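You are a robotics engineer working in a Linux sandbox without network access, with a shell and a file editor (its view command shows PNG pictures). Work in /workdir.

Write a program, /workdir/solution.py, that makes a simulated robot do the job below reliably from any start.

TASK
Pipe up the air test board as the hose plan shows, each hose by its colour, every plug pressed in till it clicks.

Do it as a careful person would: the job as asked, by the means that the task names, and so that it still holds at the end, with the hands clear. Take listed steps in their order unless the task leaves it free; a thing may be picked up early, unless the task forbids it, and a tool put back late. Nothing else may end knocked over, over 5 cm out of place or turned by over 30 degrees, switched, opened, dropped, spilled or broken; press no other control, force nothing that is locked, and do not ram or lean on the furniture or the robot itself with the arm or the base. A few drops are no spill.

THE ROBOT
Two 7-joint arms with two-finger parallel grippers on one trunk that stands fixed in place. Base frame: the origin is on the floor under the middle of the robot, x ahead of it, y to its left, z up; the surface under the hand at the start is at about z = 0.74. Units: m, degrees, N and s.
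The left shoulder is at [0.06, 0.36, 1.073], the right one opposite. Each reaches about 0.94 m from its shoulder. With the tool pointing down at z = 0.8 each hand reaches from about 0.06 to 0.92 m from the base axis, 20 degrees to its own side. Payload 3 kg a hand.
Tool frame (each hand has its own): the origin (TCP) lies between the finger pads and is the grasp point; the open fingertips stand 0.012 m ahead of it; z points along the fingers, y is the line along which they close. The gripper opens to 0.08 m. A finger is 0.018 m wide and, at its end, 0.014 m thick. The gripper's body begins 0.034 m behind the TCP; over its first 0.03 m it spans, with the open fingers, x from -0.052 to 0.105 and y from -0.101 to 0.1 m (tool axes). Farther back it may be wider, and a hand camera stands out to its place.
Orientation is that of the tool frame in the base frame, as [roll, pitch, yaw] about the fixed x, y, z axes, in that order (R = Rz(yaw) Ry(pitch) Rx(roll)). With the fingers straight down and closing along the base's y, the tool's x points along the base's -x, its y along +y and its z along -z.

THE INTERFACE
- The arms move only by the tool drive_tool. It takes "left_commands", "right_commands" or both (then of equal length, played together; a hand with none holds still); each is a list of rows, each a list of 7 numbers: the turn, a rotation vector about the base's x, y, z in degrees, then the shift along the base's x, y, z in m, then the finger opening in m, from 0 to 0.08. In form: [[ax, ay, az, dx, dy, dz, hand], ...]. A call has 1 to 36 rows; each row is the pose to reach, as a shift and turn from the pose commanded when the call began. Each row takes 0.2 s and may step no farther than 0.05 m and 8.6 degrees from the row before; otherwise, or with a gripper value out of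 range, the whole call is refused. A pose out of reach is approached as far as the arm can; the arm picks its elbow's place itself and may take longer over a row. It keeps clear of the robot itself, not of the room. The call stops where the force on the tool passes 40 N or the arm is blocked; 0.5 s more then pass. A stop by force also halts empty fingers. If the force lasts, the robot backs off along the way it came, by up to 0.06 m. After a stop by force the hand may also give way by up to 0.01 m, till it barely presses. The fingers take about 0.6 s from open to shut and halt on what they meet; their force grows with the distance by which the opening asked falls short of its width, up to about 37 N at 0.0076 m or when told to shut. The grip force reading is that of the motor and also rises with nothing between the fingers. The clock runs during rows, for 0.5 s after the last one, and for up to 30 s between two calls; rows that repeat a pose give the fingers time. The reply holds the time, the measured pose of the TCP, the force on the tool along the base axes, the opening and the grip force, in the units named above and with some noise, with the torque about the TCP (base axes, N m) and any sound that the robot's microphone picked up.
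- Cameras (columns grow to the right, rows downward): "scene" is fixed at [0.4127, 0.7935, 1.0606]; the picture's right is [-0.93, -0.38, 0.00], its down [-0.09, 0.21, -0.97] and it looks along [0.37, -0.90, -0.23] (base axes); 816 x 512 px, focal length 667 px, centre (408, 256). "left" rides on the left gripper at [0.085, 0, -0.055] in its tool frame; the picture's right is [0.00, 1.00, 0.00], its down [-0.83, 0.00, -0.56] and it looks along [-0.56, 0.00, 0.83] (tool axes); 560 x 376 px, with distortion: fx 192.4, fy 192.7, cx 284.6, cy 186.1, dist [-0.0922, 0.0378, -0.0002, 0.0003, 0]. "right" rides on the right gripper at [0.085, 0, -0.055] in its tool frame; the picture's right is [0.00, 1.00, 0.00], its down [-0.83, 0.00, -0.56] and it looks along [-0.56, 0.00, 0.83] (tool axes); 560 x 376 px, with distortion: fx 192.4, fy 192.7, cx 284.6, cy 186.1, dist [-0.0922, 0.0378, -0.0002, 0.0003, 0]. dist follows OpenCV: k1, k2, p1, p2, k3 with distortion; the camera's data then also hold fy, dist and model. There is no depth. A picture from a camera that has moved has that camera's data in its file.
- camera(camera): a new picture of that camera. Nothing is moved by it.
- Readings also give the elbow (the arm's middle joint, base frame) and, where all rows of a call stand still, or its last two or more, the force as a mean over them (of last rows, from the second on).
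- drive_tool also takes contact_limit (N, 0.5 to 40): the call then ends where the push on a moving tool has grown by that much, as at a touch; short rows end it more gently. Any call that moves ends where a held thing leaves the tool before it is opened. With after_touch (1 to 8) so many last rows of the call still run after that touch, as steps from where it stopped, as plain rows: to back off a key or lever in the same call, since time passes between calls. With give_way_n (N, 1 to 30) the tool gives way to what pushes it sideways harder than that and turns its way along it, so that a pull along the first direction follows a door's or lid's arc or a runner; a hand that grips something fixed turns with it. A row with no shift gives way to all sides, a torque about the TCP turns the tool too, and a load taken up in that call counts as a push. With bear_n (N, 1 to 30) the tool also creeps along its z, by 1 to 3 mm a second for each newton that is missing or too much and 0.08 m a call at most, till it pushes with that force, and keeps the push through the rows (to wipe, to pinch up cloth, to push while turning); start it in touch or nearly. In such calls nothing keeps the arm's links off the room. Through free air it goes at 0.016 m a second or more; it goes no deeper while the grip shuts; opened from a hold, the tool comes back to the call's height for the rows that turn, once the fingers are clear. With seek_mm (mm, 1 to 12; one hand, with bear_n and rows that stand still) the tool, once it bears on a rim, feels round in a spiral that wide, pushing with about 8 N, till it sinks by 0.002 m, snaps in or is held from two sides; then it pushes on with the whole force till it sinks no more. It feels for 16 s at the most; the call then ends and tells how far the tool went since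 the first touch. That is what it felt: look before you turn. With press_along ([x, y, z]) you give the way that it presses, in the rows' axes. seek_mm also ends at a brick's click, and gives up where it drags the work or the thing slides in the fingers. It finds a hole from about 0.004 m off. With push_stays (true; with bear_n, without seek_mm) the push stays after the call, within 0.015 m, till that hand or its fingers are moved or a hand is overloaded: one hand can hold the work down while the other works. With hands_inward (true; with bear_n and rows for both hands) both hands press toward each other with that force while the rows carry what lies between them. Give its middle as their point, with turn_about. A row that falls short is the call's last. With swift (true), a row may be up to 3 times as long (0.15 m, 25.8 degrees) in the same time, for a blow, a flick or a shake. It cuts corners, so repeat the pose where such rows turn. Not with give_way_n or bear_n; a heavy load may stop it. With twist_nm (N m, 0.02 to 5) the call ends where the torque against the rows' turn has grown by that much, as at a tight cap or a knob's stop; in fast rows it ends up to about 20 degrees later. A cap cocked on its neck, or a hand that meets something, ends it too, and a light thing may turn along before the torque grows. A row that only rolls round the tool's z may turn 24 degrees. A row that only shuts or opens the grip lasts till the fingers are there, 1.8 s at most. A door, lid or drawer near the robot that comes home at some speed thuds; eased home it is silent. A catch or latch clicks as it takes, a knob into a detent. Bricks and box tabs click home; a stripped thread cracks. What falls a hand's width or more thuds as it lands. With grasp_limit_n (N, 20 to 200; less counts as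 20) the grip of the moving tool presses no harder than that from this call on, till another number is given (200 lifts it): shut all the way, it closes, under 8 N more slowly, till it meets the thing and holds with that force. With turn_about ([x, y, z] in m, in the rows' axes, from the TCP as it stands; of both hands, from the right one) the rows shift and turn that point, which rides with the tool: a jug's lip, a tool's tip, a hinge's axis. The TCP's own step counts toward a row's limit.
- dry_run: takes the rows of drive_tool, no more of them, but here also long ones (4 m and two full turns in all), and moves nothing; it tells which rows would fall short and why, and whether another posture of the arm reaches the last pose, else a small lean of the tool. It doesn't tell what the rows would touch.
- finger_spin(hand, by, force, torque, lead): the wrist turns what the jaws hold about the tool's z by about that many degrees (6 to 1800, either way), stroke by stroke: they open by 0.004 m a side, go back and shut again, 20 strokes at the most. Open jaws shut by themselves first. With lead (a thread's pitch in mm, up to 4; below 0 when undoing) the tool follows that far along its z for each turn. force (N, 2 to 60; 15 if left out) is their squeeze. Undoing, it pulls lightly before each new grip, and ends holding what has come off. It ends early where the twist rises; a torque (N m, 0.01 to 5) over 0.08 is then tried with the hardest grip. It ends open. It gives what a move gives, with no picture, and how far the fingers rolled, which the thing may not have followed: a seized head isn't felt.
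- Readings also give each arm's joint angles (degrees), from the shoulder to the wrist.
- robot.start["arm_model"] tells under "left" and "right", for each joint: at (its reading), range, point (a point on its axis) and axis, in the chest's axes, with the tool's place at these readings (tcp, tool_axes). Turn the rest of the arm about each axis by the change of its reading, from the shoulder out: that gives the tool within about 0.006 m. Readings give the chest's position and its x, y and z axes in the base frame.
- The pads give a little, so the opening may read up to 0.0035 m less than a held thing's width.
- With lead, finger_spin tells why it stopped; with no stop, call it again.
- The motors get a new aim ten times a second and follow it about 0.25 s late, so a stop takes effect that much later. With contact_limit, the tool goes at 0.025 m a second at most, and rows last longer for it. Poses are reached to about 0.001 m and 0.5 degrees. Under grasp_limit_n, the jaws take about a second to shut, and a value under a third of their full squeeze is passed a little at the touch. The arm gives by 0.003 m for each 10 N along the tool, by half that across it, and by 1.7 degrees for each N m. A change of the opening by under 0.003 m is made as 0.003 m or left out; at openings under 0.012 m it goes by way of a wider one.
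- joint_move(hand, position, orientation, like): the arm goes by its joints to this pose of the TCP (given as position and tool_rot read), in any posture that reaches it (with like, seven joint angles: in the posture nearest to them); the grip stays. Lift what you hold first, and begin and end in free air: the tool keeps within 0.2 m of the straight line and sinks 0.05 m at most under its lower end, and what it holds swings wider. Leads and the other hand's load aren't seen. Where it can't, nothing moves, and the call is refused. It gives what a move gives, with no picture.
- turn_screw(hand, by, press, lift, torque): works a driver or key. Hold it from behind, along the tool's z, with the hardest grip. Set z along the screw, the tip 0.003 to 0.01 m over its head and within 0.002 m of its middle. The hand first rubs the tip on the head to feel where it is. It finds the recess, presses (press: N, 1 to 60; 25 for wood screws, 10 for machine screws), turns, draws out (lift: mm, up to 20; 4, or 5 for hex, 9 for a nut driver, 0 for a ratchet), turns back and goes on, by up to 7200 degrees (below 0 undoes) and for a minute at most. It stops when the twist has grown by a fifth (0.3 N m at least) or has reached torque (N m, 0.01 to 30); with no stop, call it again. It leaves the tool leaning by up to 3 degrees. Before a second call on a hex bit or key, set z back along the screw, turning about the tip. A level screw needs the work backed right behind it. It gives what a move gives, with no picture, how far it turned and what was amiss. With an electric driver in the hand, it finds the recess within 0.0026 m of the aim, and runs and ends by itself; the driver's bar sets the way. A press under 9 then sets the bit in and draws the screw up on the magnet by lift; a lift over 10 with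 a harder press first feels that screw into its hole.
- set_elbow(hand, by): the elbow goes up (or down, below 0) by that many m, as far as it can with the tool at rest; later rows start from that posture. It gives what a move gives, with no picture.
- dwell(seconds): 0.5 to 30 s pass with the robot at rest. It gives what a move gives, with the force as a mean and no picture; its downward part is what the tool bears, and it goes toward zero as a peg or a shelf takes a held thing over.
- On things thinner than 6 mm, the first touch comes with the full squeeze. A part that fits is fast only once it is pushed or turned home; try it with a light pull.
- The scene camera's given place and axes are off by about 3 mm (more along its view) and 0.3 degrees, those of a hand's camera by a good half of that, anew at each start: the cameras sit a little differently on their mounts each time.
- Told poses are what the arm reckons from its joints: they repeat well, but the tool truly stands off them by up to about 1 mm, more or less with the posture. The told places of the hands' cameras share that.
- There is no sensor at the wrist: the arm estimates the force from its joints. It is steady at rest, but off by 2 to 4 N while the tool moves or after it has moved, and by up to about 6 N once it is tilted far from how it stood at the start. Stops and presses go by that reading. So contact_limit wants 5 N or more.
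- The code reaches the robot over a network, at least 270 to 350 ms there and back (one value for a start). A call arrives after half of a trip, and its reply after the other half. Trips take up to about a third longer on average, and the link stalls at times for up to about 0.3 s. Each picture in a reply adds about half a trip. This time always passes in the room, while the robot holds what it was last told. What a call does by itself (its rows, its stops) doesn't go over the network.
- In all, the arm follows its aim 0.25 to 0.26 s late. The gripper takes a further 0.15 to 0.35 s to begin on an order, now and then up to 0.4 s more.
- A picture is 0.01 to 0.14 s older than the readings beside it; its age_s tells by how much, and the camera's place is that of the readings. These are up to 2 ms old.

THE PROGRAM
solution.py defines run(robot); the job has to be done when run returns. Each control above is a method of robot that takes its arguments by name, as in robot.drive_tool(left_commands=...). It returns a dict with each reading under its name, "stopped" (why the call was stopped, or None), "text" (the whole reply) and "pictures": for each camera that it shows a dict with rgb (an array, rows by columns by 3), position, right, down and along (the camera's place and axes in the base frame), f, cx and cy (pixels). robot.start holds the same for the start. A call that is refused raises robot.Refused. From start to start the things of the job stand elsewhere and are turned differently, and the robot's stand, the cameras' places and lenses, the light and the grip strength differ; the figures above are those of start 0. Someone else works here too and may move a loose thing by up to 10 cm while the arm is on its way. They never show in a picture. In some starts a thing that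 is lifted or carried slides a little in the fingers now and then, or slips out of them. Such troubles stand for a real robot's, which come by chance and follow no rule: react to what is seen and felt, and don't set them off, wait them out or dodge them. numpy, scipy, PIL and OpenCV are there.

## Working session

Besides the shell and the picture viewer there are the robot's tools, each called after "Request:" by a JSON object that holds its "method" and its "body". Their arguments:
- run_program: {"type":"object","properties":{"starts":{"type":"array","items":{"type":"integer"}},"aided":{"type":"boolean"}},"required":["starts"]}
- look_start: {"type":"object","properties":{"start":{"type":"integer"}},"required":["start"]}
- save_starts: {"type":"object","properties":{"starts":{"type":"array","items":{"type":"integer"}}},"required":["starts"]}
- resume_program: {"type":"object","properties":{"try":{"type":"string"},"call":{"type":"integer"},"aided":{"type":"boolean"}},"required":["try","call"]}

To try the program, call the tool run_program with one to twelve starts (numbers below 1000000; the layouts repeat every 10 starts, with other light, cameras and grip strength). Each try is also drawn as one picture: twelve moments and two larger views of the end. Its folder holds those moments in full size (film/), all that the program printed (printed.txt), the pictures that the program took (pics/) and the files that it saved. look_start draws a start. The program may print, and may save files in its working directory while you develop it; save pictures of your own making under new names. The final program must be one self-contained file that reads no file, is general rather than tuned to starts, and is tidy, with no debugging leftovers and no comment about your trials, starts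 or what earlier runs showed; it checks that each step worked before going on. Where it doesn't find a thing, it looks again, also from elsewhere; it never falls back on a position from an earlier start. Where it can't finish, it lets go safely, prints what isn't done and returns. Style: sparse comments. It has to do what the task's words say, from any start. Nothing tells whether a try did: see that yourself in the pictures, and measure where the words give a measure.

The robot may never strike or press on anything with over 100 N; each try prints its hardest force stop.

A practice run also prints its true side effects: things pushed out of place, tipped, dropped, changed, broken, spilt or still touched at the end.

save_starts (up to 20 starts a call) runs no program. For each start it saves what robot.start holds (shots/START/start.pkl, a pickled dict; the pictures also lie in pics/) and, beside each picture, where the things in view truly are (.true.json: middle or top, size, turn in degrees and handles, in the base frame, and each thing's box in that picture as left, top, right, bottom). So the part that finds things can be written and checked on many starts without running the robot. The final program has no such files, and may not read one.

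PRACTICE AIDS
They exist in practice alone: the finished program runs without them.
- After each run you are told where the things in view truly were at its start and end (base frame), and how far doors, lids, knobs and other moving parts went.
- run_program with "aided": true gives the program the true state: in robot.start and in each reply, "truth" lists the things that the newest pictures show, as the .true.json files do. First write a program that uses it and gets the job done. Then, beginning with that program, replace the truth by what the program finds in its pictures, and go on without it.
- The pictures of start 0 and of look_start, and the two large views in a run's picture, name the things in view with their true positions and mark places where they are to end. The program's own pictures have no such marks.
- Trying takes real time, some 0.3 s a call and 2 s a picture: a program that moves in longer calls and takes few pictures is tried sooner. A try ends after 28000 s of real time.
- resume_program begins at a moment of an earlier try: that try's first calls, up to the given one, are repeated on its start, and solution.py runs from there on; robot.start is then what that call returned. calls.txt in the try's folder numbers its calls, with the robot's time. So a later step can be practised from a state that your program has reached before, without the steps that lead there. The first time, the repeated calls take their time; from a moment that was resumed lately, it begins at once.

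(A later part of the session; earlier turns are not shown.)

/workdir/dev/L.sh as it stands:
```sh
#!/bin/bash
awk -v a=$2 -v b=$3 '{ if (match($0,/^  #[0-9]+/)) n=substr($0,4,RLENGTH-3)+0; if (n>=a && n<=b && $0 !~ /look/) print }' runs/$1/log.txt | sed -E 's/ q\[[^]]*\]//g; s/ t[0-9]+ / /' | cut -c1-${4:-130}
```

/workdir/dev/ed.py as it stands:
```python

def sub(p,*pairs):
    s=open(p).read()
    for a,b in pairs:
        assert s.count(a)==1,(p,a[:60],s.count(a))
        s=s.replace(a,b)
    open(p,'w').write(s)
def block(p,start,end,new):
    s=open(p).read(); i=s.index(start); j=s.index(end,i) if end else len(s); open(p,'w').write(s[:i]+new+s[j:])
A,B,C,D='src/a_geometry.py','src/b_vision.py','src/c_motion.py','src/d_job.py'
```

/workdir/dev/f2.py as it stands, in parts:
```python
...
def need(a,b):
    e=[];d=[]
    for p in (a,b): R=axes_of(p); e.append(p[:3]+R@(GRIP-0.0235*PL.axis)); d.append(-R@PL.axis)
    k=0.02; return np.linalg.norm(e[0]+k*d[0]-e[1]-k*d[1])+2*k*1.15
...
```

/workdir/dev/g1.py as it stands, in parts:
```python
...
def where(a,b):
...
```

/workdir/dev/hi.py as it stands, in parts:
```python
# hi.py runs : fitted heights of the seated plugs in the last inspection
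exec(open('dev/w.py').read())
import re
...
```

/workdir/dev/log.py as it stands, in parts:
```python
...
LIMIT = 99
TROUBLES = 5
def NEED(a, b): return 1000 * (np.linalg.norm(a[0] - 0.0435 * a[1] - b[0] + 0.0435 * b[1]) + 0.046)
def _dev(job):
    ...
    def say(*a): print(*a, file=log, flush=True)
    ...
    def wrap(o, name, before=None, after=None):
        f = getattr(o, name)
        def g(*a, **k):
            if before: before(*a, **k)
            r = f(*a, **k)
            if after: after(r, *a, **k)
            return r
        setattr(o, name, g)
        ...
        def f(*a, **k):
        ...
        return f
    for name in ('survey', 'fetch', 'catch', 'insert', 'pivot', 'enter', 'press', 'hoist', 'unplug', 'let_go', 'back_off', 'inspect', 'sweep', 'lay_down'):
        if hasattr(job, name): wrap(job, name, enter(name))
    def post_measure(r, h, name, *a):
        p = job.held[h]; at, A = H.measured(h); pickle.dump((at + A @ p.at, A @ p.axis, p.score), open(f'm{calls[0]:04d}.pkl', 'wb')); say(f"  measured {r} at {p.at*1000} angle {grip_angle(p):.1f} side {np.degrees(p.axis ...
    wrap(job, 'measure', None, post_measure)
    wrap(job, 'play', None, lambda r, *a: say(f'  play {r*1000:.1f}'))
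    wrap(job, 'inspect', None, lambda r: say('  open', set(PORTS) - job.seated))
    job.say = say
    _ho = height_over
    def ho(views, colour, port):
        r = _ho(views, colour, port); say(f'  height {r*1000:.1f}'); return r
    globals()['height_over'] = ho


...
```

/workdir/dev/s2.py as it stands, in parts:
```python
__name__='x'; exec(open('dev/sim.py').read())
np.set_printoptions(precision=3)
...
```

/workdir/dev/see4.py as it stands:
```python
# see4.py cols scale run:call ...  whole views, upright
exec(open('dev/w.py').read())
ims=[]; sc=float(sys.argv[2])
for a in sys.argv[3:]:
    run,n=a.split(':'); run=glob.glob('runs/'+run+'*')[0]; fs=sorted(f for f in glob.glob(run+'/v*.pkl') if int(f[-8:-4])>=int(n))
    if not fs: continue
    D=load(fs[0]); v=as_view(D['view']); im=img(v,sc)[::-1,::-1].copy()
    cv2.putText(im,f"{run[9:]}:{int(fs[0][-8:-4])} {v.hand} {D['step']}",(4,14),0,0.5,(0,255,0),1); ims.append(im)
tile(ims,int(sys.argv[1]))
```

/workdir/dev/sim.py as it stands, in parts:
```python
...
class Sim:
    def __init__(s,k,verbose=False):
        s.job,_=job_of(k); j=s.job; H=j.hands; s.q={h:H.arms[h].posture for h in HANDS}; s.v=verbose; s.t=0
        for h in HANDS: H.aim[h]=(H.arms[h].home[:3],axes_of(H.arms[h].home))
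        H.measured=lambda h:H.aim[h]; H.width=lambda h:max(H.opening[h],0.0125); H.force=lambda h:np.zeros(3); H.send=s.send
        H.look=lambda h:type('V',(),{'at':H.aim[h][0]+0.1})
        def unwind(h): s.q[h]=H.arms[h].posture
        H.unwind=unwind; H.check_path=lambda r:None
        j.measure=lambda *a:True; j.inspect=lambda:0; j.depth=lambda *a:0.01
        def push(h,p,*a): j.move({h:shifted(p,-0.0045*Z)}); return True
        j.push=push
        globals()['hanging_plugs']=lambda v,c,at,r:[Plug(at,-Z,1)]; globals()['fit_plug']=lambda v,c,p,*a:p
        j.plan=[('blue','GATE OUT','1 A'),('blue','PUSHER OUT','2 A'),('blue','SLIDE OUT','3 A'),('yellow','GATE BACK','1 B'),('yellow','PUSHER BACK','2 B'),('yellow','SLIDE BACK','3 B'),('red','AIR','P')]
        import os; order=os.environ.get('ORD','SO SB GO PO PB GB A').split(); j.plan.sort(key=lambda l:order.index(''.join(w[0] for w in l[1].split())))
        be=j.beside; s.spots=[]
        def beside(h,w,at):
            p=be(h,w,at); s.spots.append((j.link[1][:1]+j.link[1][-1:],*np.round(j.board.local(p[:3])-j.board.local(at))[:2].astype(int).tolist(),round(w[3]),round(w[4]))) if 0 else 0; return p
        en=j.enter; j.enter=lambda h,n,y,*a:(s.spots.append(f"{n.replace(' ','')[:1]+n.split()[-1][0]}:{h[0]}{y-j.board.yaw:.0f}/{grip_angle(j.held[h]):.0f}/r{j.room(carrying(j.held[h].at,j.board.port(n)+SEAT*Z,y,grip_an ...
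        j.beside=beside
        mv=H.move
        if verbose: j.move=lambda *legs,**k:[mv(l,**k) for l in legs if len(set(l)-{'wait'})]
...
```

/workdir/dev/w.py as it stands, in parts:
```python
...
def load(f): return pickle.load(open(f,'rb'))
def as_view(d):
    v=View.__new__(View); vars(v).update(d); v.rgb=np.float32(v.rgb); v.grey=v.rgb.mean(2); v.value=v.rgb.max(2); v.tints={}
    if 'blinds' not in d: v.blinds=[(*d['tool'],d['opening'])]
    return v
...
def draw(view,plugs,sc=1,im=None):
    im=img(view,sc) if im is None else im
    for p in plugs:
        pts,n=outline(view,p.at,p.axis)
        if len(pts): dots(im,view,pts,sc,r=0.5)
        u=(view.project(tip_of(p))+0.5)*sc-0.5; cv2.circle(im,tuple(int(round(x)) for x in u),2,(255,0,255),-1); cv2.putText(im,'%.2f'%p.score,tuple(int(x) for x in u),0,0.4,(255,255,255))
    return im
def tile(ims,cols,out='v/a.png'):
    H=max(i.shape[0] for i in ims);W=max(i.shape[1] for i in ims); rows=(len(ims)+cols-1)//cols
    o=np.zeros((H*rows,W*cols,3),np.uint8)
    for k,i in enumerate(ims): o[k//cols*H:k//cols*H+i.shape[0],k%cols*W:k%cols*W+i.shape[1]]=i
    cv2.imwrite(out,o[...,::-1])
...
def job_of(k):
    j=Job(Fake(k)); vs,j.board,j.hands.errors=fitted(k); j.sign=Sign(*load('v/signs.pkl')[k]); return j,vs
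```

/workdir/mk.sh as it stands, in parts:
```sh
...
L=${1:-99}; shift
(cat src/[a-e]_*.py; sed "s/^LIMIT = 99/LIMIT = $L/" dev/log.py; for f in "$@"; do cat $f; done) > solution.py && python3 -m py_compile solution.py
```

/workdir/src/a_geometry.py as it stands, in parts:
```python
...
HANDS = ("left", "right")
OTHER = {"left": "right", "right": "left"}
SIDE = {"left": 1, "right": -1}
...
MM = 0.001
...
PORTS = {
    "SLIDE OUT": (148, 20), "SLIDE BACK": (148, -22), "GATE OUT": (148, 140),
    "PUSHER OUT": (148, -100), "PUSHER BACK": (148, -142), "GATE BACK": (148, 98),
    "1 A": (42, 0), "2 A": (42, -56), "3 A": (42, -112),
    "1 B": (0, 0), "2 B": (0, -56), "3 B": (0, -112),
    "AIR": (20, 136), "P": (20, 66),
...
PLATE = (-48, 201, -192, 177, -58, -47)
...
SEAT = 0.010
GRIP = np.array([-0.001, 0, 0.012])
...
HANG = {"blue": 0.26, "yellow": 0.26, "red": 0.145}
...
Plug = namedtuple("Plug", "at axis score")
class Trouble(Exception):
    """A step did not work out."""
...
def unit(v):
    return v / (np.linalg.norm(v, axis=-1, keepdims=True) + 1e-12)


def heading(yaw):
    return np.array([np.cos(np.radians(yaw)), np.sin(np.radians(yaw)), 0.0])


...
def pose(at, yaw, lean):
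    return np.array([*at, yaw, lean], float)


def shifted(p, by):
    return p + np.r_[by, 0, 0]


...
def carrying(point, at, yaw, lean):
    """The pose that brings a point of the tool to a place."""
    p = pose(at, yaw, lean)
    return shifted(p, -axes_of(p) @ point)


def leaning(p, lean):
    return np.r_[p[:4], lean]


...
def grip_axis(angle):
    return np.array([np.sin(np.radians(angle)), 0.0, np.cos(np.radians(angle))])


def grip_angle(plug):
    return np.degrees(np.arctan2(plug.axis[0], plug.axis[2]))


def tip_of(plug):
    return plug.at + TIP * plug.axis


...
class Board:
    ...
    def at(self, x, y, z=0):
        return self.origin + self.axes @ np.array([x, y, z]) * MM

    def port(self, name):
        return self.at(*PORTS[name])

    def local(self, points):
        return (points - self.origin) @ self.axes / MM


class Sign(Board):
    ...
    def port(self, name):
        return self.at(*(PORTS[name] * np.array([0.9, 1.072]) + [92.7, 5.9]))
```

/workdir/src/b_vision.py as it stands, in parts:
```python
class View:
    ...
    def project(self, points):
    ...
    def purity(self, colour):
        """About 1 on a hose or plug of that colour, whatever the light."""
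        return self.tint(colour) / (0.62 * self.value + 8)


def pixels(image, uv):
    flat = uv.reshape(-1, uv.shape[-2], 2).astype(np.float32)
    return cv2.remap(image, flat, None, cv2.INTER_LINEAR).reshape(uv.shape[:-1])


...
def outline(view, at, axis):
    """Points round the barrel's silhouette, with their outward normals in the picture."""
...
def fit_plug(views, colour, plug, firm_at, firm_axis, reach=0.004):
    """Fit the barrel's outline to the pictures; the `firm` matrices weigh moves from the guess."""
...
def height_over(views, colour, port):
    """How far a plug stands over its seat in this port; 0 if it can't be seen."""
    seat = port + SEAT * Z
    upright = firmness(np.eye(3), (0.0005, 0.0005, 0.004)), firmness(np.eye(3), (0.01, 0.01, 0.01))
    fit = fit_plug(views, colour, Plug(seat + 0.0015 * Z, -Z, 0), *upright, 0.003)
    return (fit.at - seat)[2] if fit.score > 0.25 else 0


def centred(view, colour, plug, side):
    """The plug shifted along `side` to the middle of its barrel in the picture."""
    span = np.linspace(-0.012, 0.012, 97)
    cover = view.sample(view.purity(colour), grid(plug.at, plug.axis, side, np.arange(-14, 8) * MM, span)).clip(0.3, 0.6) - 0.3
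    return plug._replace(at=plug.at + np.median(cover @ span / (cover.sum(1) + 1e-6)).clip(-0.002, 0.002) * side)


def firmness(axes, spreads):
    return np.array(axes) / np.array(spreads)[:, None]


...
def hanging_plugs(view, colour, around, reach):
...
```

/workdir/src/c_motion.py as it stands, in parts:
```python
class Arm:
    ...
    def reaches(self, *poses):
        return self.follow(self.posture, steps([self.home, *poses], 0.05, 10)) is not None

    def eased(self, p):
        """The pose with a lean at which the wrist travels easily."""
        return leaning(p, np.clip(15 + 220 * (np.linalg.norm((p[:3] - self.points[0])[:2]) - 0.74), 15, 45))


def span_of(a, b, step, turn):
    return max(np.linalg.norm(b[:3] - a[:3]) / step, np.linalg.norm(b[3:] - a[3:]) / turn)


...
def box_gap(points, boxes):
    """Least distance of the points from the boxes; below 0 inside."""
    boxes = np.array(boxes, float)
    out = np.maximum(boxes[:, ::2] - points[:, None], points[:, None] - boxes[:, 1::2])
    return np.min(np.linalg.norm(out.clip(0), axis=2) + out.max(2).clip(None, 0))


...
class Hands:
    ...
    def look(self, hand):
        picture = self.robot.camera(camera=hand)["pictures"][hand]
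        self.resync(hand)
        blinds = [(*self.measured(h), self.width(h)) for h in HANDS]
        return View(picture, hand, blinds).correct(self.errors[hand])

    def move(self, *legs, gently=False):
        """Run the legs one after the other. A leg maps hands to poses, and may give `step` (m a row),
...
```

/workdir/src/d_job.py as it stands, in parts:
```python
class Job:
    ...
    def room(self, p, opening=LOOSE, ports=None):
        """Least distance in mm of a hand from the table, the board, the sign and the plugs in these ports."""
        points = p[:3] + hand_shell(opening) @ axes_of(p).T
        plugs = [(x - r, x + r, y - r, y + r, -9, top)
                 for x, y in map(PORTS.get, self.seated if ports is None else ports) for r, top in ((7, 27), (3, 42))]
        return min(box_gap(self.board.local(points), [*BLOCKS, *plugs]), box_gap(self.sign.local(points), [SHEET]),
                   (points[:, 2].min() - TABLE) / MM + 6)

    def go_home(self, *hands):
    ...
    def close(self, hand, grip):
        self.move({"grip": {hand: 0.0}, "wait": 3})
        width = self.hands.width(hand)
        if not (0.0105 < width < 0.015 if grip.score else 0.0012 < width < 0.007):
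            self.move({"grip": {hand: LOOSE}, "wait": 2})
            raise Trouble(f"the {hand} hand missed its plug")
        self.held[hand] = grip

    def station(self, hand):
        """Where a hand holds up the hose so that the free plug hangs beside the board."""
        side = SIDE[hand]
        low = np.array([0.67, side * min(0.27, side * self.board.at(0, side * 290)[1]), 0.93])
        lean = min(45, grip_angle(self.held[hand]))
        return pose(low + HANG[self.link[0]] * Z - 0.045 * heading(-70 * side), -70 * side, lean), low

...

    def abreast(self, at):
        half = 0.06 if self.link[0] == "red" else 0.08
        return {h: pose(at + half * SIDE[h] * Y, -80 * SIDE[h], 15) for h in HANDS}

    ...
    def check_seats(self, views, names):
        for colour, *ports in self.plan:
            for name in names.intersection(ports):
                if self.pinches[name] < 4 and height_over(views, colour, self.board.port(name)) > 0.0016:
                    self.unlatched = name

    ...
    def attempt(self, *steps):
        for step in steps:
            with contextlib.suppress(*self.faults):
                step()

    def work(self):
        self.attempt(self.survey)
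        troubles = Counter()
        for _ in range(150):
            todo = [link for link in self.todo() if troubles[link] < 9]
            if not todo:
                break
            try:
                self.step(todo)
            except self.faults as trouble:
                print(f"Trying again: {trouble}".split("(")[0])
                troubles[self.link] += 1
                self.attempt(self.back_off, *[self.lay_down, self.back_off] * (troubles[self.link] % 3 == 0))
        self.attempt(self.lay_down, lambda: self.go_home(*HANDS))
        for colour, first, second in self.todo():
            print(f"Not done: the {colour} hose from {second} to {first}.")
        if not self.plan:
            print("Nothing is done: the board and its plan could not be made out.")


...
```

```bash
cd /workdir; cat > dev/M.sh <<'E'
#!/bin/bash
# M.sh run from to hand : compact log of one hand
o=$([ "$4" = l ] && echo r || echo l)
dev/L.sh $1 $2 $3 300 | sed -E "s/gap[0-9-]+ room[0-9-]+ need[0-9]+ //; s/ +/ /g; s/ $o \[[^]]*\] y[^ ]* l[^ ]* F\[[^]]*\] w[0-9.]+//" | cut -c1-${5:-110}
E
chmod +x dev/M.sh; dev/M.sh 025_start37 126 200 r
```

```text
 #127 r [697.2 47.3 853.6] y-10 l47 F[1 2 0] w12.5 
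 measured True at [-0.6 -0.5 13.4] angle 46.5 side -0.1 tip [16.4 -0.5 29.6] score 0.61
enter ['right', '1 A'] after #129
 #130 r [696.8 47.9 825. ] y-10 l47 F[ 0 -2 10] w12.5 
press ['right', '1 A'] after #130
 #131 r [696.5 47.5 818.5] y-10 l48 F[ 2 -2 28] w12.5 
 #132 r [696.5 47.5 818.5] y-10 l48 F[ 2 -2 28] w12.5 
 #133 r [696.7 47.3 818.3] y-10 l47 F[ 4 0 27] w12.9 
 #134 r [697.3 48. 818.9] y-10 l46 F[-2 -5 4] w12.9 
 #135 r [697.2 47.4 818.9] y-10 l47 F[ 6 6 -1] w12.9 
 #136 r [697.3 47.7 819. ] y-10 l46 F[2 0 1] w12.9 
 play 0.6
 #137 r [697.4 47.8 819. ] y-10 l46 F[1 0 1] w23.8 
 #138 r [704.4 45.8 844.3] y-10 l46 F[0 0 0] w5.0 
 #139 r [704. 45.9 842.4] y-10 l47 F[ 3 -1 26] w5.0 
 #140 r [703.6 45.7 842.4] y-10 l47 F[ 5 0 27] w5.0 
 #141 r [703.6 45.7 842.4] y-10 l47 F[ 3 0 31] w5.0 
 #142 r [703.3 45.3 842.3] y-10 l47 F[ 4 0 31] w5.3 
 #143 r [703.2 44.9 841.8] y-10 l47 F[1 1 1] w24.4 
 height -0.4
 #146 r [638. 10.1 985.7] y-10 l47 F[2 0 0] w24.4 
back_off [] after #146
TROUBLE the plug is not home in 1 A
 #147 r [638.1 9.9 985.6] y-10 l47 F[1 0 0] w24.4 
 #148 r [ 638.7 9. 1026.2] y-10 l47 F[1 0 1] w24.4 
 #149 r [ 690. -459.5 1029.1] y0 l-0 F[1 1 0] w24.4 
 #150 r [ 689.9 -460.3 1030. ] y-0 l-0 F[ 0 0 -1] w24.4 
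unplug ['1 A'] after #150
 #151 r [ 689.9 -460.2 1029.8] y-0 l-0 F[ 0 0 -1] w24.4 
 #152 r [665.4 52.5 937.8] y-10 l15 F[ 2 -2 -1] w24.4 
 #153 r [664.8 53. 847.7] y-10 l47 F[1 1 2] w24.4 
 #154 r [696.9 46.9 816.7] y-10 l47 F[0 1 1] w24.4 
 #155 r [696.8 46.9 816.9] y-10 l47 F[0 1 2] w12.5 
 #156 r [697.5 46.7 866.6] y-10 l47 F[0 0 0] w12.5 
insert ['right', '1 A'] after #156
 #157 r [697.3 47.6 855. ] y-10 l47 F[1 0 1] w12.5 
 #158 
 measured True at [-2.5 -0.5 12.2] angle 44.8 side 0.2 tip [14. -0.4 28.9] score 0.67
enter ['right', '1 A'] after #160
sweep ['right', '1 A'] after #160
 #161 r [701.5 52.8 829.7] y-10 l45 F[1 0 0] w12.5 
 #162 r [696.4 47.7 830.1] y-10 l45 F[0 0 1] w12.5 
 #163 r [697.3 47.9 822.8] y-10 l45 F[ 1 -3 8] w12.5 
press ['right', '1 A'] after #163
 #164 r [697. 47.5 815.2] y-10 l45 F[ 1 -2 23] w12.5 
 #165 r [696.8 47.5 815.1] y-10 l46 F[ 4 -1 27] w12.5 
 #166 r [696.4 47.8 814.3] y-10 l45 F[ 1 -3 26] w12.5 heard: snap
 #167 r [696.6 47.9 814.5] y-10 l45 F[ 1 -1 2] w23.4 
 height 0.4
 #170 r [631.9 12.3 958.7] y-10 l45 F[0 2 0] w23.4 
 #171 r [ 689.9 -460.3 1030. ] y-0 l-0 F[0 0 0] w23.4 
lay_down [] after #171
 #172 r [ 689.9 -460.2 1029.8] y-0 l-0 F[0 0 0] w49.5 
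```

```bash
cd /workdir; cat > dev/see5.py <<'E'
# see5.py cols half_mm run:call:PORT ...  crops round a port with the seated outline
exec(open('dev/w.py').read())
ims=[]
for a in sys.argv[3:]:
    run,n,name=a.split(':'); name=name.replace('_',' '); run=glob.glob('runs/'+run+'*')[0]
    for k in n.split(','):
        D=load(f'{run}/v{int(k):04d}.pkl'); v=as_view(D['view']); b=Board(*D['board']); p=Plug(b.port(name)+SEAT*Z,-Z,0)
        sc=180/(float(sys.argv[2])*MM*v.focal[0]/((p.at-v.at)@v.axes[2])); r=180; im=draw(v,[p],sc)
        u=(v.project(p.at)*sc).astype(int); im=np.pad(im,((r,r),(r,r),(0,0)))[u[1]:u[1]+2*r,u[0]:u[0]+2*r][::-1,::-1].copy()
        cv2.putText(im,f"{run[-2:]}:{k} {v.hand} {name}",(4,14),0,0.5,(0,255,0),1); ims.append(im)
tile(ims,int(sys.argv[1]))
E
rm -f v/a.png; python3 dev/see5.py 4 35 025_start37:144,145,159,160,168,169:1_A
```

```text
(no output)
```

View /workdir/v/a.png

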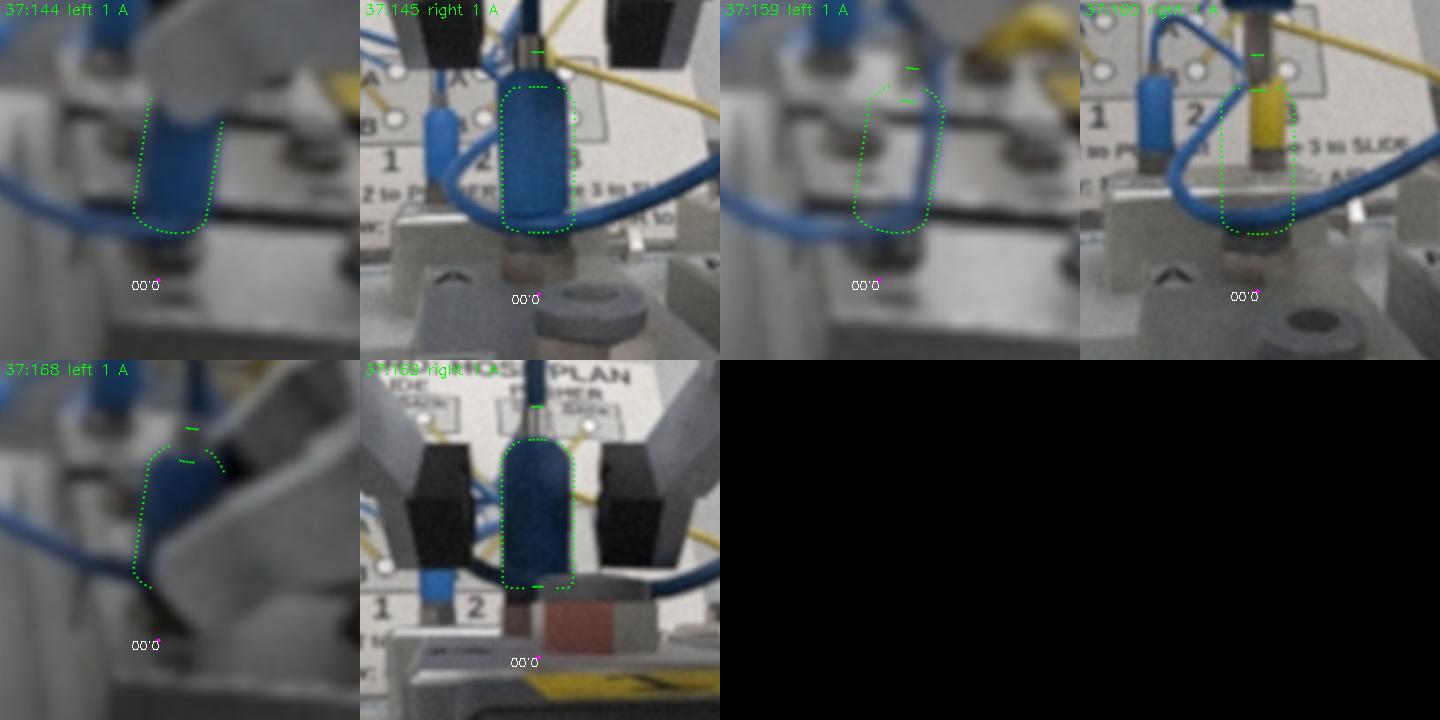

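```bash
cd /workdir; python3 - <<'E'
exec(open('dev/ed.py').read())
block(B,'def height_over(','def centred(','''def height_over(views, colour, port):
    """How far a plug stands over its seat, by the upper end of its colour; 0 if that can't be seen."""
    heights, seat = np.arange(-8, 33) * 0.25 * MM, port + SEAT * Z
    match = np.zeros(len(heights))
    for view in views:
        points, normals = outline(view, seat, -Z)
        upper = points[:, 2] > seat[2] + 0.011
        if upper.any():
            uv = view.project(points[upper] + heights[:, None, None] * Z)
            inside, outside = (pixels(view.purity(colour), uv + way * normals[upper]).clip(0.15, 0.8) for way in (-1.3, 0.9))
            match += (inside - outside).clip(0).sum(1) / np.linalg.norm(view.at - seat)
    return heights[match.argmax()] if match.max() > 2 * match.min() + 5 else 0


''')
E
cat > dev/hi.py <<'E'
exec(open('dev/w.py').read())
import re
def col(n): return 'red' if n in('AIR','P') else 'blue' if n[-1] in 'AT' else 'yellow'
for d in sorted(sum((glob.glob(f'runs/{p}*') for p in sys.argv[1].split(',')),[])):
    L=open(d+'/log.txt').read().split('\n'); out=[]
    for i,l in enumerate(L):
        if l.startswith('  height') and 'look' in L[i-1] and 'look' not in L[i-3]:
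            name=re.findall(r"'([^']*)'",next(x for x in L[i::-1] if x.startswith(('press','inspect'))))
            if not name: continue
            name=name[1]; n=int(L[i-1].split()[0][1:]); Ds=[load(f'{d}/v{k:04d}.pkl') for k in (n-1,n)]
            out.append(f"{name[0]+name.split()[-1][0]}{1000*height_over([as_view(D['view']) for D in Ds],col(name),Board(*Ds[0]['board']).port(name)):+.1f}")
    if out: print(d[5:],'press',*out)
    Ds=[load(f) for f in sorted(glob.glob(d+'/v*.pkl'))[-4:]]
    if Ds[0]['step']!='inspect': continue
    vs=[as_view(D['view']) for D in Ds]; b=Board(*Ds[0]['board'])
    print(d[5:],'last ',*[f"{n[0]+n.split()[-1][0]}{height_over(vs,col(n),b.port(n))*1000:+.1f}" for n in PORTS])
E
python3 dev/hi.py 021,023,025
```

```text
021_start26 last  SO-0.2 SB-0.2 GO-1.0 PO-0.8 PB-0.2 GB-0.2 1A+0.2 2A+0.0 3A+0.5 1B+0.5 2B-0.5 3B+0.0 AA-0.8 PP+0.2
021_start27 last  SO-0.2 SB+0.0 GO-0.8 PO-0.5 PB+2.3 GB-0.8 1A-1.8 2A-0.5 3A+0.8 1B-2.0 2B-0.2 3B+0.0 AA+0.0 PP+0.0
021_start28 last  SO-1.0 SB-1.8 GO-0.2 PO+0.0 PB-2.0 GB-1.5 1A+0.2 2A-0.5 3A+0.0 1B+0.2 2B-1.0 3B-0.2 AA+0.8 PP-0.5
023_start33 last  SO-0.2 SB-1.5 GO-0.8 PO+0.2 PB-0.5 GB-1.5 1A-0.5 2A-0.8 3A+0.2 1B-0.8 2B-0.5 3B+0.2 AA-1.0 PP-0.8
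023_start34 last  SO+0.0 SB-1.2 GO-0.5 PO-1.2 PB-2.0 GB-1.5 1A+0.0 2A+0.0 3A+0.5 1B-1.0 2B-0.5 3B+0.0 AA+0.0 PP-0.8
023_start37 last  SO+0.0 SB+0.0 GO-0.2 PO-0.5 PB-0.5 GB-0.8 1A+3.8 2A+0.5 3A+0.2 1B+0.5 2B-0.2 3B+0.2 AA+0.0 PP+0.0
023_start39 last  SO-1.2 SB+2.8 GO-0.2 PO-0.2 PB-0.8 GB-1.5 1A+0.0 2A-0.8 3A-0.2 1B-0.2 2B-1.0 3B+0.0 AA-0.5 PP-0.2
025_start37 press 1A+3.3 1A+0.2
```

```bash
cd /workdir; python3 - <<'E'
exec(open('dev/ed.py').read())
block(B,'def height_over(','def centred(','''def height_over(views, colour, port):
    """How far a plug stands over its seat in this port; 0 if it can't be seen."""
    seat = port + SEAT * Z
    upright = firmness(np.eye(3), (0.0005, 0.0005, 0.004)), firmness(np.eye(3), (0.01, 0.01, 0.01))
    fits = [fit_plug(views, colour, Plug(seat + up * Z, -Z, 0), *upright, 0.0015) for up in (0, 0.002, 0.004, 0.006)]
    fit = max(fits, key=lambda f: f.score)
    if DBG: print([f'{(f.at-seat)[2]*1000:.1f}/{f.score:.2f}' for f in fits])
    return (fit.at - seat)[2] if fit.score > 0.25 else 0


''')
E
sed -i '1a DBG=len(sys.argv)>2' dev/hi.py; python3 dev/hi.py 021,023; python3 dev/hi.py 025 v
```

```text
021_start26 last  SO-0.3 SB-0.3 GO-0.3 PO-0.3 PB-0.4 GB-0.2 1A-0.3 2A+0.2 3A+0.4 1B-0.7 2B-0.3 3B-0.6 AA-0.9 PP-0.4
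021_start27 last  SO-0.4 SB+5.0 GO-0.6 PO-0.8 PB+0.8 GB-0.8 1A+0.6 2A-0.5 3A+0.2 1B-0.7 2B-0.8 3B+0.0 AA+0.0 PP+0.0
021_start28 last  SO+0.4 SB-0.1 GO-0.5 PO-0.8 PB-0.7 GB-0.0 1A-0.1 2A-1.4 3A-0.2 1B-0.8 2B-0.5 3B-0.5 AA-0.6 PP-0.7
023_start33 last  SO-0.7 SB-0.6 GO-0.6 PO-1.0 PB-0.5 GB-0.8 1A-0.9 2A-1.3 3A+0.3 1B-0.8 2B-0.9 3B-0.7 AA-0.9 PP-0.7
023_start34 last  SO+0.0 SB-0.5 GO-0.2 PO-0.4 PB-0.4 GB-0.3 1A-0.2 2A-0.8 3A-0.1 1B-0.5 2B-0.5 3B-0.2 AA-0.5 PP-0.2
023_start37 last  SO+0.3 SB-0.3 GO-0.1 PO-0.6 PB+0.0 GB-0.2 1A+3.5 2A+0.3 3A-0.8 1B-0.0 2B-0.1 3B+0.1 AA-0.2 PP-0.6
023_start39 last  SO-0.7 SB+3.2 GO-0.5 PO-0.6 PB-0.2 GB-0.7 1A-0.6 2A-0.6 3A+0.2 1B-0.8 2B-1.3 3B-0.7 AA-0.5 PP-0.5
['-0.5/0.66', '2.9/0.55', '3.1/0.62', '3.4/0.54']
['0.4/0.52', '0.4/0.51', '0.6/0.53', '1.5/0.55']
025_start37 press 1A-0.5 1A+1.5
```

```bash
cd /workdir; python3 - <<'E'
exec(open('dev/ed.py').read())
block(B,'def height_over(','def centred(','''def height_over(views, colour, port):
    """How far a plug stands over its seat in this port; 0 if it can't be seen.

    The upper edges count most, since a pinched hose may look like the barrel's lower end."""
    heights, seat = np.arange(-8, 29) * 0.25 * MM, port + SEAT * Z
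    match = np.zeros(len(heights))
    for view in views:
        points, normals = outline(view, seat, -Z)
        if len(points):
            uv = view.project(points + heights[:, None, None] * Z)
            inside, outside = (pixels(view.purity(colour), uv + way * normals).clip(0.15, 0.8) for way in (-1.3, 0.9))
            match += (inside - outside).clip(0) @ np.where(points[:, 2] > seat[2], 1, 0.5)
    upright = firmness(np.eye(3), (0.0005, 0.0005, 0.002)), firmness(np.eye(3), (0.01, 0.01, 0.01))
    fit = fit_plug(views, colour, Plug(seat + heights[match.argmax()] * Z, -Z, 0), *upright, 0.0015)
    if DBG: print(heights[match.argmax()]*1000, fit.score)
    return (fit.at - seat)[2] if fit.score > 0.25 else 0


''')
E
python3 dev/hi.py 021,023; python3 dev/hi.py 025 v
```

```text
021_start26 last  SO-0.4 SB-0.3 GO-0.4 PO-0.5 PB-0.4 GB-0.3 1A-1.0 2A+0.1 3A+0.0 1B-0.8 2B-0.7 3B-0.7 AA-1.0 PP-0.4
021_start27 last  SO-0.5 SB+5.0 GO-0.6 PO-0.9 PB+0.8 GB-0.8 1A+0.4 2A-0.7 3A+0.2 1B-2.0 2B-1.2 3B+0.0 AA+0.0 PP+0.0
021_start28 last  SO+0.3 SB-0.4 GO-0.8 PO-1.0 PB-0.7 GB-0.1 1A-0.3 2A-1.4 3A-0.2 1B-0.9 2B-1.0 3B-0.6 AA-0.9 PP-0.8
023_start33 last  SO-0.9 SB-0.7 GO-0.7 PO-1.1 PB-0.6 GB-0.8 1A-1.1 2A-1.3 3A+0.2 1B-0.9 2B-1.1 3B-0.8 AA-1.1 PP-0.8
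023_start34 last  SO-0.0 SB-0.6 GO-0.4 PO-0.7 PB-0.4 GB-0.4 1A-1.1 2A-1.1 3A-0.1 1B-0.6 2B-0.6 3B-0.2 AA-0.9 PP-0.5
023_start37 last  SO+0.3 SB-0.3 GO-0.2 PO-0.8 PB-0.0 GB-0.2 1A+3.4 2A+0.2 3A-0.8 1B-0.4 2B-0.2 3B+0.1 AA-0.3 PP-0.6
023_start39 last  SO-0.8 SB+3.3 GO-0.8 PO-0.7 PB-0.3 GB-0.7 1A-0.6 2A-0.7 3A+0.2 1B-0.8 2B-1.4 3B-0.9 AA-0.7 PP-0.5
-1.0 0.6551190476190476
0.25 0.5291153415453527
025_start37 press 1A-0.5 1A+0.4
```

```bash
cd /workdir; python3 - <<'E'
exec(open('dev/ed.py').read())
sub(B,("@ np.where(points[:, 2] > seat[2], 1, 0.5)","@ (points[:, 2] > seat[2] + 0.011)"),("The upper edges count most, since","The search goes by its upper edges, since"))
E
python3 dev/hi.py 021,023; python3 dev/hi.py 025 v
```

```text
021_start26 last  SO-0.3 SB-0.3 GO-0.4 PO-0.5 PB-0.4 GB-0.3 1A-0.8 2A+0.1 3A+0.4 1B-0.8 2B-0.7 3B-0.7 AA-1.0 PP-0.4
021_start27 last  SO-0.4 SB+5.1 GO-0.6 PO-0.8 PB+1.1 GB-0.8 1A+0.4 2A-0.7 3A+0.3 1B-2.1 2B-1.1 3B+0.0 AA+0.0 PP+0.0
021_start28 last  SO+0.3 SB-0.4 GO-0.6 PO-0.9 PB-0.7 GB-0.1 1A-0.2 2A-1.4 3A-0.2 1B-0.9 2B-1.0 3B-0.6 AA-0.5 PP-0.8
023_start33 last  SO-0.9 SB-0.7 GO-0.7 PO-1.0 PB-0.5 GB-0.8 1A-1.0 2A-1.3 3A+0.2 1B-0.9 2B-1.0 3B-0.7 AA-1.1 PP-0.8
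023_start34 last  SO+0.0 SB-0.6 GO-0.3 PO-0.7 PB-0.4 GB-0.4 1A-0.7 2A-1.0 3A-0.1 1B-0.6 2B-0.6 3B-0.1 AA-0.4 PP-0.5
023_start37 last  SO+0.3 SB-0.3 GO-0.1 PO-0.8 PB+0.0 GB-0.2 1A+3.4 2A+0.4 3A-0.8 1B-0.3 2B-0.2 3B+0.1 AA-0.2 PP-0.6
023_start39 last  SO-0.8 SB+3.3 GO-0.7 PO-0.6 PB-0.3 GB-0.7 1A-0.5 2A-0.7 3A+0.2 1B-0.8 2B-1.3 3B-0.9 AA-0.6 PP-0.5
3.2500000000000004 0.6133333333333333
0.25 0.5291153415453527
025_start37 press 1A+3.1 1A+0.4
```

```bash
cd /workdir; sed -i '/if DBG: print/d' src/b_vision.py; sed -i 's/self.board.port(name)) > 0.0016/self.board.port(name)) > 0.0013/' src/d_job.py; grep -n "" runs/021_start23/log.txt | sed -n '352,371p' | sed -E 's/^[0-9]+://; s/ q\[[^]]*\]//g; s/ t[0-9]+ / /; s/gap[0-9-]+ room[0-9-]+ need[0-9]+ //; s/ +/ /g' | cut -c1-100; grep -n "" runs/021_start27/log.txt | sed -n '461,477p' | sed -E 's/^[0-9]+://; s/ q\[[^]]*\]//g; s/ t[0-9]+ / /; s/gap[0-9-]+ room[0-9-]+ need[0-9]+ //; s/ +/ /g' | cut -c1-100; rm -f v/a.png; python3 dev/see4.py 3 0.93 021_start23:276 021_start23:279 021_start23:281 021_start27:365 021_start27:368 021_start27:370
```

```text
 #269 r [782.2 -78. 938.1] y5 l23 F[ 0 0 -1] w24.0 
 #270 r [782.1 -78. 859.4] y5 l30 F[-1 0 -1] w24.0 
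 #271 r [804.8 -76. 820.7] y5 l30 F[-1 1 0] w24.0 
 #272 r [804.7 -76.3 821.1] y5 l30 F[-1 -1 0] w12.9 
 #273 r [804.3 -76.5 870.7] y5 l30 F[ 0 0 -2] w12.9 heard: pop
catch ['left'] after #273
hoist ['right'] after #273
 #274 r [ 679.5 -75.8 1190.2] y5 l15 F[ 0 0 -2] w12.9 
 #275 r [ 654.7 -312.3 1190.6] y70 l30 F[-1 1 -1] w12.9 
 #276 l [ 667.7 -142.7 978.6] y-50 l47 F[-2 -2 -1] w49.5 
 #277 look left
 #278 l [ 609.6 -295. 976.8] y-50 l47 F[-1 -2 -1] w49.5 
 #279 look left
 #280 l [ 609.4 -295. 976.6] y-50 l47 F[-1 -3 -1] w49.5 
 #281 look left
 #282 l [ 640.3 -317.4 976.6] y-50 l30 F[-2 0 -1] w35.7 
 #283 l [ 640.3 -317.5 976.8] y-50 l30 F[-2 -1 -1] w0.0 
 #284 l [ 640.3 -317.5 976.8] y-50 l30 F[-2 -1 -1] w24.0 
back_off [] after #284
TROUBLE the left hand missed its plug
 #361 l [806.1 23.2 820. ] y6 l30 F[-3 -1 4] w13.3 
 #362 l [806.2 23. 868.4] y5 l30 F[-1 -1 1] w13.3 
catch ['right'] after #362
hoist ['left'] after #362
 #363 l [ 679.7 23. 1190.3] y5 l15 F[ 0 0 -2] w13.3 
 #364 l [ 654.6 313.1 1190.1] y-70 l30 F[-2 0 1] w13.3 
 #365 r [666.9 142.5 978.1] y50 l47 F[-1 0 -1] w49.9 
 #366 look right
 #367 r [644.6 243.9 940. ] y50 l47 F[ 1 -1 -2] w49.9 
 #368 look right
 #369 r [644.6 243.8 940. ] y50 l47 F[ 1 -1 -2] w49.9 
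 #370 look right
 #371 r [673.7 269.4 942.8] y50 l30 F[ 0 2 -2] w35.9 
 #372 r [673.7 269.4 943. ] y50 l30 F[ 0 2 -2] w0.0 
 #373 r [673.7 269.4 943. ] y50 l30 F[ 0 1 -2] w24.1 
back_off [] after #373
TROUBLE the right hand missed its plug
```

View /workdir/v/a.png

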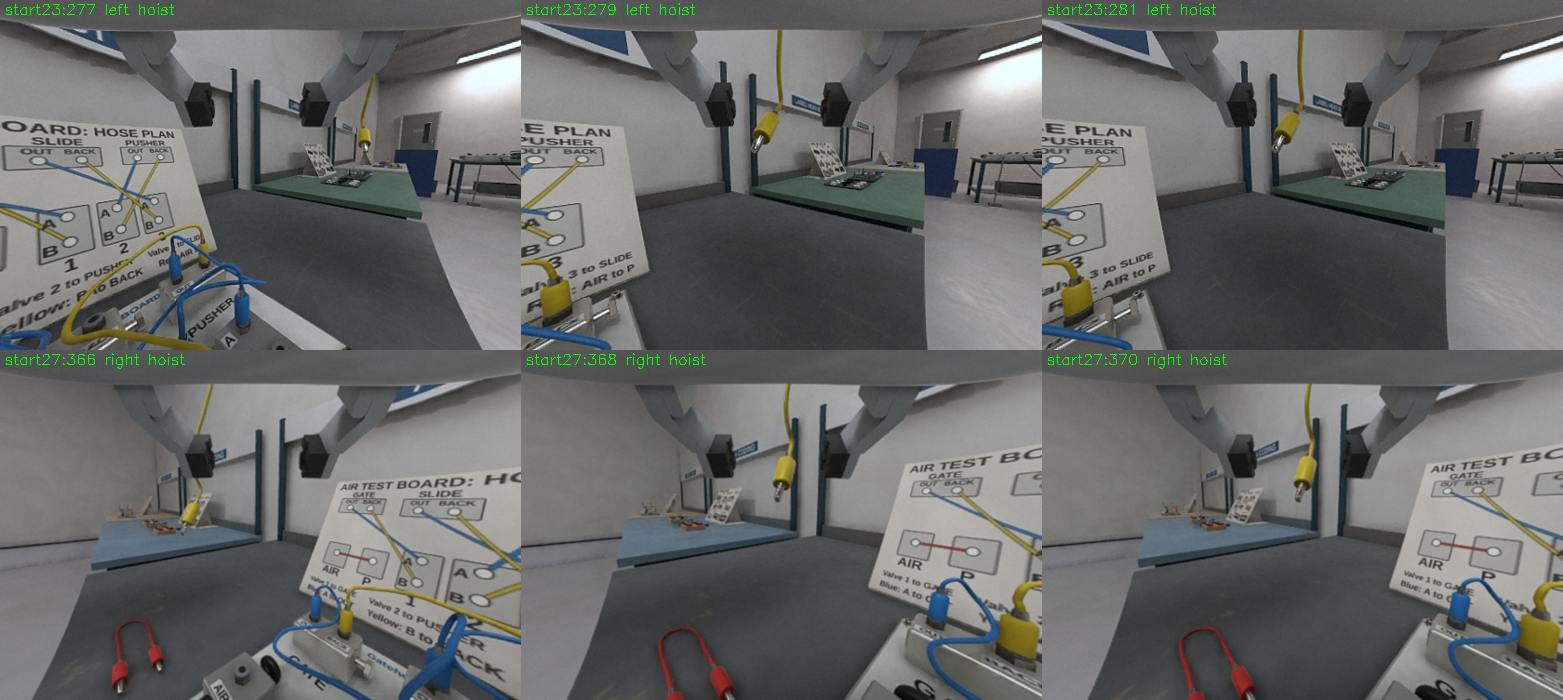

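```bash
cd /workdir; python3 - <<'E'
exec(open('dev/ed.py').read())
block(D,'    def station(self, hand):','    def abreast(','''    def station(self, hand, turn=0):
        """Where a hand holds up the hose so that the free plug hangs beside the board."""
        side = SIDE[hand]
        low = np.array([0.67, side * min(0.27, side * self.board.at(0, side * 290)[1]), 0.93])
        yaw, lean = turn - 70 * side, min(45, grip_angle(self.held[hand]))
        return pose(low + HANG[self.link[0]] * Z - 0.045 * heading(yaw), yaw, lean), low

    def hoist(self, hand):
        """Lift the hose straight up till it hangs free, and carry it to the station."""
        now, (high, _) = self.hands.pose(hand), self.station(hand)
        if span_of(now, high, 0.01, 3) < 1:
            return
        self.go_home(OTHER[hand])
        if np.linalg.norm(now[:3] - high[:3]) < 0.09:
            self.move({hand: high, "smooth": True})
        elif box_gap(self.board.local(now[None, :3]) * [1, 1, 0], [PLATE]) < 60:
            up = pose((0.68, now[1], high[2]), now[3], 15)
            self.move({hand: up}, gently=True)
            self.move({hand: leaning(high, 15), "step": 0.02}, {hand: high, "smooth": True})
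        else:
            up = shifted(now, 0.1 * Z)
            middle = pose(np.r_[(now[:2] + high[:2]) / 2, max(up[2], high[2] - 0.12)], (now[3] + high[3]) / 2, 0)
            self.move({hand: up, "step": 0.025}, {hand: middle, "step": 0.03},
                      {hand: leaning(high, 10), "step": 0.03}, {hand: high, "smooth": True})

    def sight(self, hand, yaw, low):
        """Find the hanging plug from afar, then from close by once it has stopped swinging."""
        colour = self.link[0]
        for aside, back in ((0.08, 0.09), (0.11, 0.14), (0.03, 0.14)):
            p = shifted(carrying(GRIP, low, yaw, 47), 0.04 * Z - back * heading(yaw) + aside * heading(yaw + 90 * SIDE[hand]))
            self.move({hand: self.arms[hand].eased(p), "grip": {hand: 0.05}}, {hand: p, "wait": 4})
            first = self.hands.look(hand)
            found = hanging_plugs(first, colour, low, 0.12)
            if found:
                break
        else:
            raise Trouble(f"the free {colour} plug was not seen")
        plug = min(found, key=lambda q: q.at[2])
        self.move({hand: shifted(carrying(GRIP, plug.at, yaw, 47), -0.05 * heading(yaw)), "wait": 2})
        last = None
        for _ in range(6):
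            second = self.hands.look(hand)
            found = hanging_plugs(second, colour, plug.at, 0.05)
            if found and last and np.linalg.norm(np.cross(found[0].at - last[0].at, unit(plug.at - second.at))) < 0.0008:
                break
            last = found
            self.move({"grip": {hand: 0.05}, "wait": 2})
        if not found:
            raise Trouble(f"the free {colour} plug was lost from sight")
        loose = firmness(np.eye(3), (0.02, 0.02, 0.02)), firmness(np.eye(3), (0.15, 0.15, 0.15))
        plug = max((fit_plug([first, second], colour, q, *loose) for q in (found[0], found[0]._replace(axis=plug.axis))),
                   key=lambda q: q.score)
        return plug if plug.score > 0.7 else found[0]

    def catch(self, hand):
        """Hang the hose from the other hand, and take the free plug with this one."""
        holder = OTHER[hand]
        self.hoist(holder)
        (high, low), yaw = self.station(holder), 50 * SIDE[holder]
        plug = self.sight(hand, yaw, low)
        if slant_of(plug, yaw) < -10:
            # A bent hose points its plug at the hand: turn it away.
            turns = [turn for turn in SIDE[holder] * np.array([0, -70, -35, 45, 90])
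                     if not turn or self.arms[holder].reaches(high, self.station(holder, turn)[0])]
            turn = min(turns, key=lambda turn: abs(slant_of(plug, yaw - turn) - 5))
            self.move({hand: shifted(self.hands.pose(hand), -0.09 * heading(yaw))},
                      {holder: self.station(holder, turn)[0], "smooth": True})
            plug = self.sight(hand, yaw, low)
        slant = slant_of(plug, yaw)
        lean, opening = np.clip(47 + slant, 45, 60), 0.036 + 0.025 * abs(plug.axis @ heading(yaw + 90))
        self.move({hand: carrying(GRIP, plug.at, yaw, lean), "step": 0.015, "grip": {hand: opening}, "wait": 1})
        self.close(hand, Plug(GRIP, grip_axis(lean - slant), 1))

''')
sub(A,('''def tip_of(plug):''','''def slant_of(plug, yaw):
    """By how many degrees a hanging plug points toward that heading."""
    return np.degrees(np.arctan2(plug.axis @ heading(yaw), -plug.axis[2]))


def tip_of(plug):'''))
sub(D,('''                self.attempt(self.back_off, *[self.lay_down, self.back_off] * (troubles[self.link] % 3 == 0))
''','''                self.attempt(self.back_off)
                if troubles[self.link] % 3 == 0 and not self.unlatched:
                    self.attempt(self.lay_down, self.back_off)
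'''))
s=open('dev/log.py').read()
s=s.replace("    job.say = say\n","    job.say = say\n    wrap(job, 'sight', None, lambda p, h, yaw, low: say(f'  sight {p.at*1000} slant {slant_of(p, yaw):.0f} aside {slant_of(p, yaw+90):.0f} score {p.score:.2f}'))\n").replace("TROUBLES = 5","TROUBLES = 8")
open('dev/log.py','w').write(s)
s=open('dev/sim.py').read()
s=s.replace("j.inspect=lambda:0;","j.inspect=lambda:0; j.check_seats=lambda *a:0;")
open('dev/sim.py','w').write(s)
E
python3 - <<'E'
exec(open('dev/w.py').read())
for k in (0,7,8):
  j,_=job_of(k)
  for c in ('blue','red'):
    j.link=(c,)
    for h in HANDS:
        j.held[h]=Plug(GRIP,grip_axis(45),1); hi=j.station(h)[0]
        print(k,c,h,[int(j.arms[h].reaches(hi,j.station(h,SIDE[h]*t)[0])) for t in (0,-70,-35,45,90)])
E
(python3 dev/sim.py 0,7 > v/o1.txt) 2>&1 & python3 dev/sim.py 4,8 > v/o2.txt; wait; cat v/o1.txt v/o2.txt
```

```text
0 blue left [1, 0, 1, 1, 1]
0 blue right [1, 0, 1, 1, 1]
0 red left [1, 1, 1, 1, 0]
0 red right [1, 1, 1, 1, 1]
7 blue left [1, 0, 1, 1, 1]
7 blue right [1, 0, 1, 1, 1]
7 red left [1, 1, 1, 1, 1]
7 red right [1, 1, 1, 1, 0]
8 blue left [1, 0, 1, 1, 1]
8 blue right [1, 0, 1, 1, 1]
8 red left [1, 1, 1, 1, 0]
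8 red right [1, 1, 1, 1, 1]
layout 0 left
    PUSHER BACK sweep<enter<<lambda> gap26 room4 need190 left
   687 SO:r25/15/r18 3A:l-10/45/r12 SB:r30/15/r12 3B:l-10/45/r12 GO:l-25/45/r12 1A:r-10/47/r12 PO:r30/47/r10 2A:l-20/45/r6 PB:r15/47/r7 2B:l-10/45/r12 GB:l20/15/r9 1B:r5/47/r12 AA:l-40/45/r11 PP:r-5/47/r12
layout 7 right
    GATE OUT sweep<enter<<lambda> gap42 room5 need190 right
    AIR sweep<enter<<lambda> gap28 room27 need140 right
   676 SO:l-25/15/r18 3A:r10/45/r12 SB:l30/15/r12 3B:r10/45/r12 GO:l-25/47/r12 1A:r-10/45/r12 PO:r30/45/r11 2A:l-20/47/r6 PB:r15/45/r8 2B:l-10/47/r12 GB:l20/15/r9 1B:r5/45/r12 AA:l-40/47/r11 PP:r-10/45/r12
layout 4 left
   681 SO:l-25/15/r18 3A:r10/47/r12 SB:r30/15/r12 3B:l-10/45/r12 GO:l-25/45/r12 1A:r-10/47/r12 PO:r30/47/r10 2A:l-20/45/r6 PB:r15/47/r7 2B:l-10/45/r12 GB:l20/15/r9 1B:r5/47/r12 AA:l-40/45/r11 PP:r-5/47/r12
layout 8 left
    PUSHER OUT sweep<enter<<lambda> gap50 room6 need190 left
   690 SO:r25/15/r18 3A:l-10/45/r12 SB:r30/15/r12 3B:l-10/45/r12 GO:l-25/45/r12 1A:r-10/47/r12 PO:r30/47/r10 2A:l-20/45/r6 PB:r15/47/r7 2B:l-10/45/r12 GB:r40/15/r10 1B:l-10/45/r12 AA:l-40/45/r11 PP:r-5/47/r12
```

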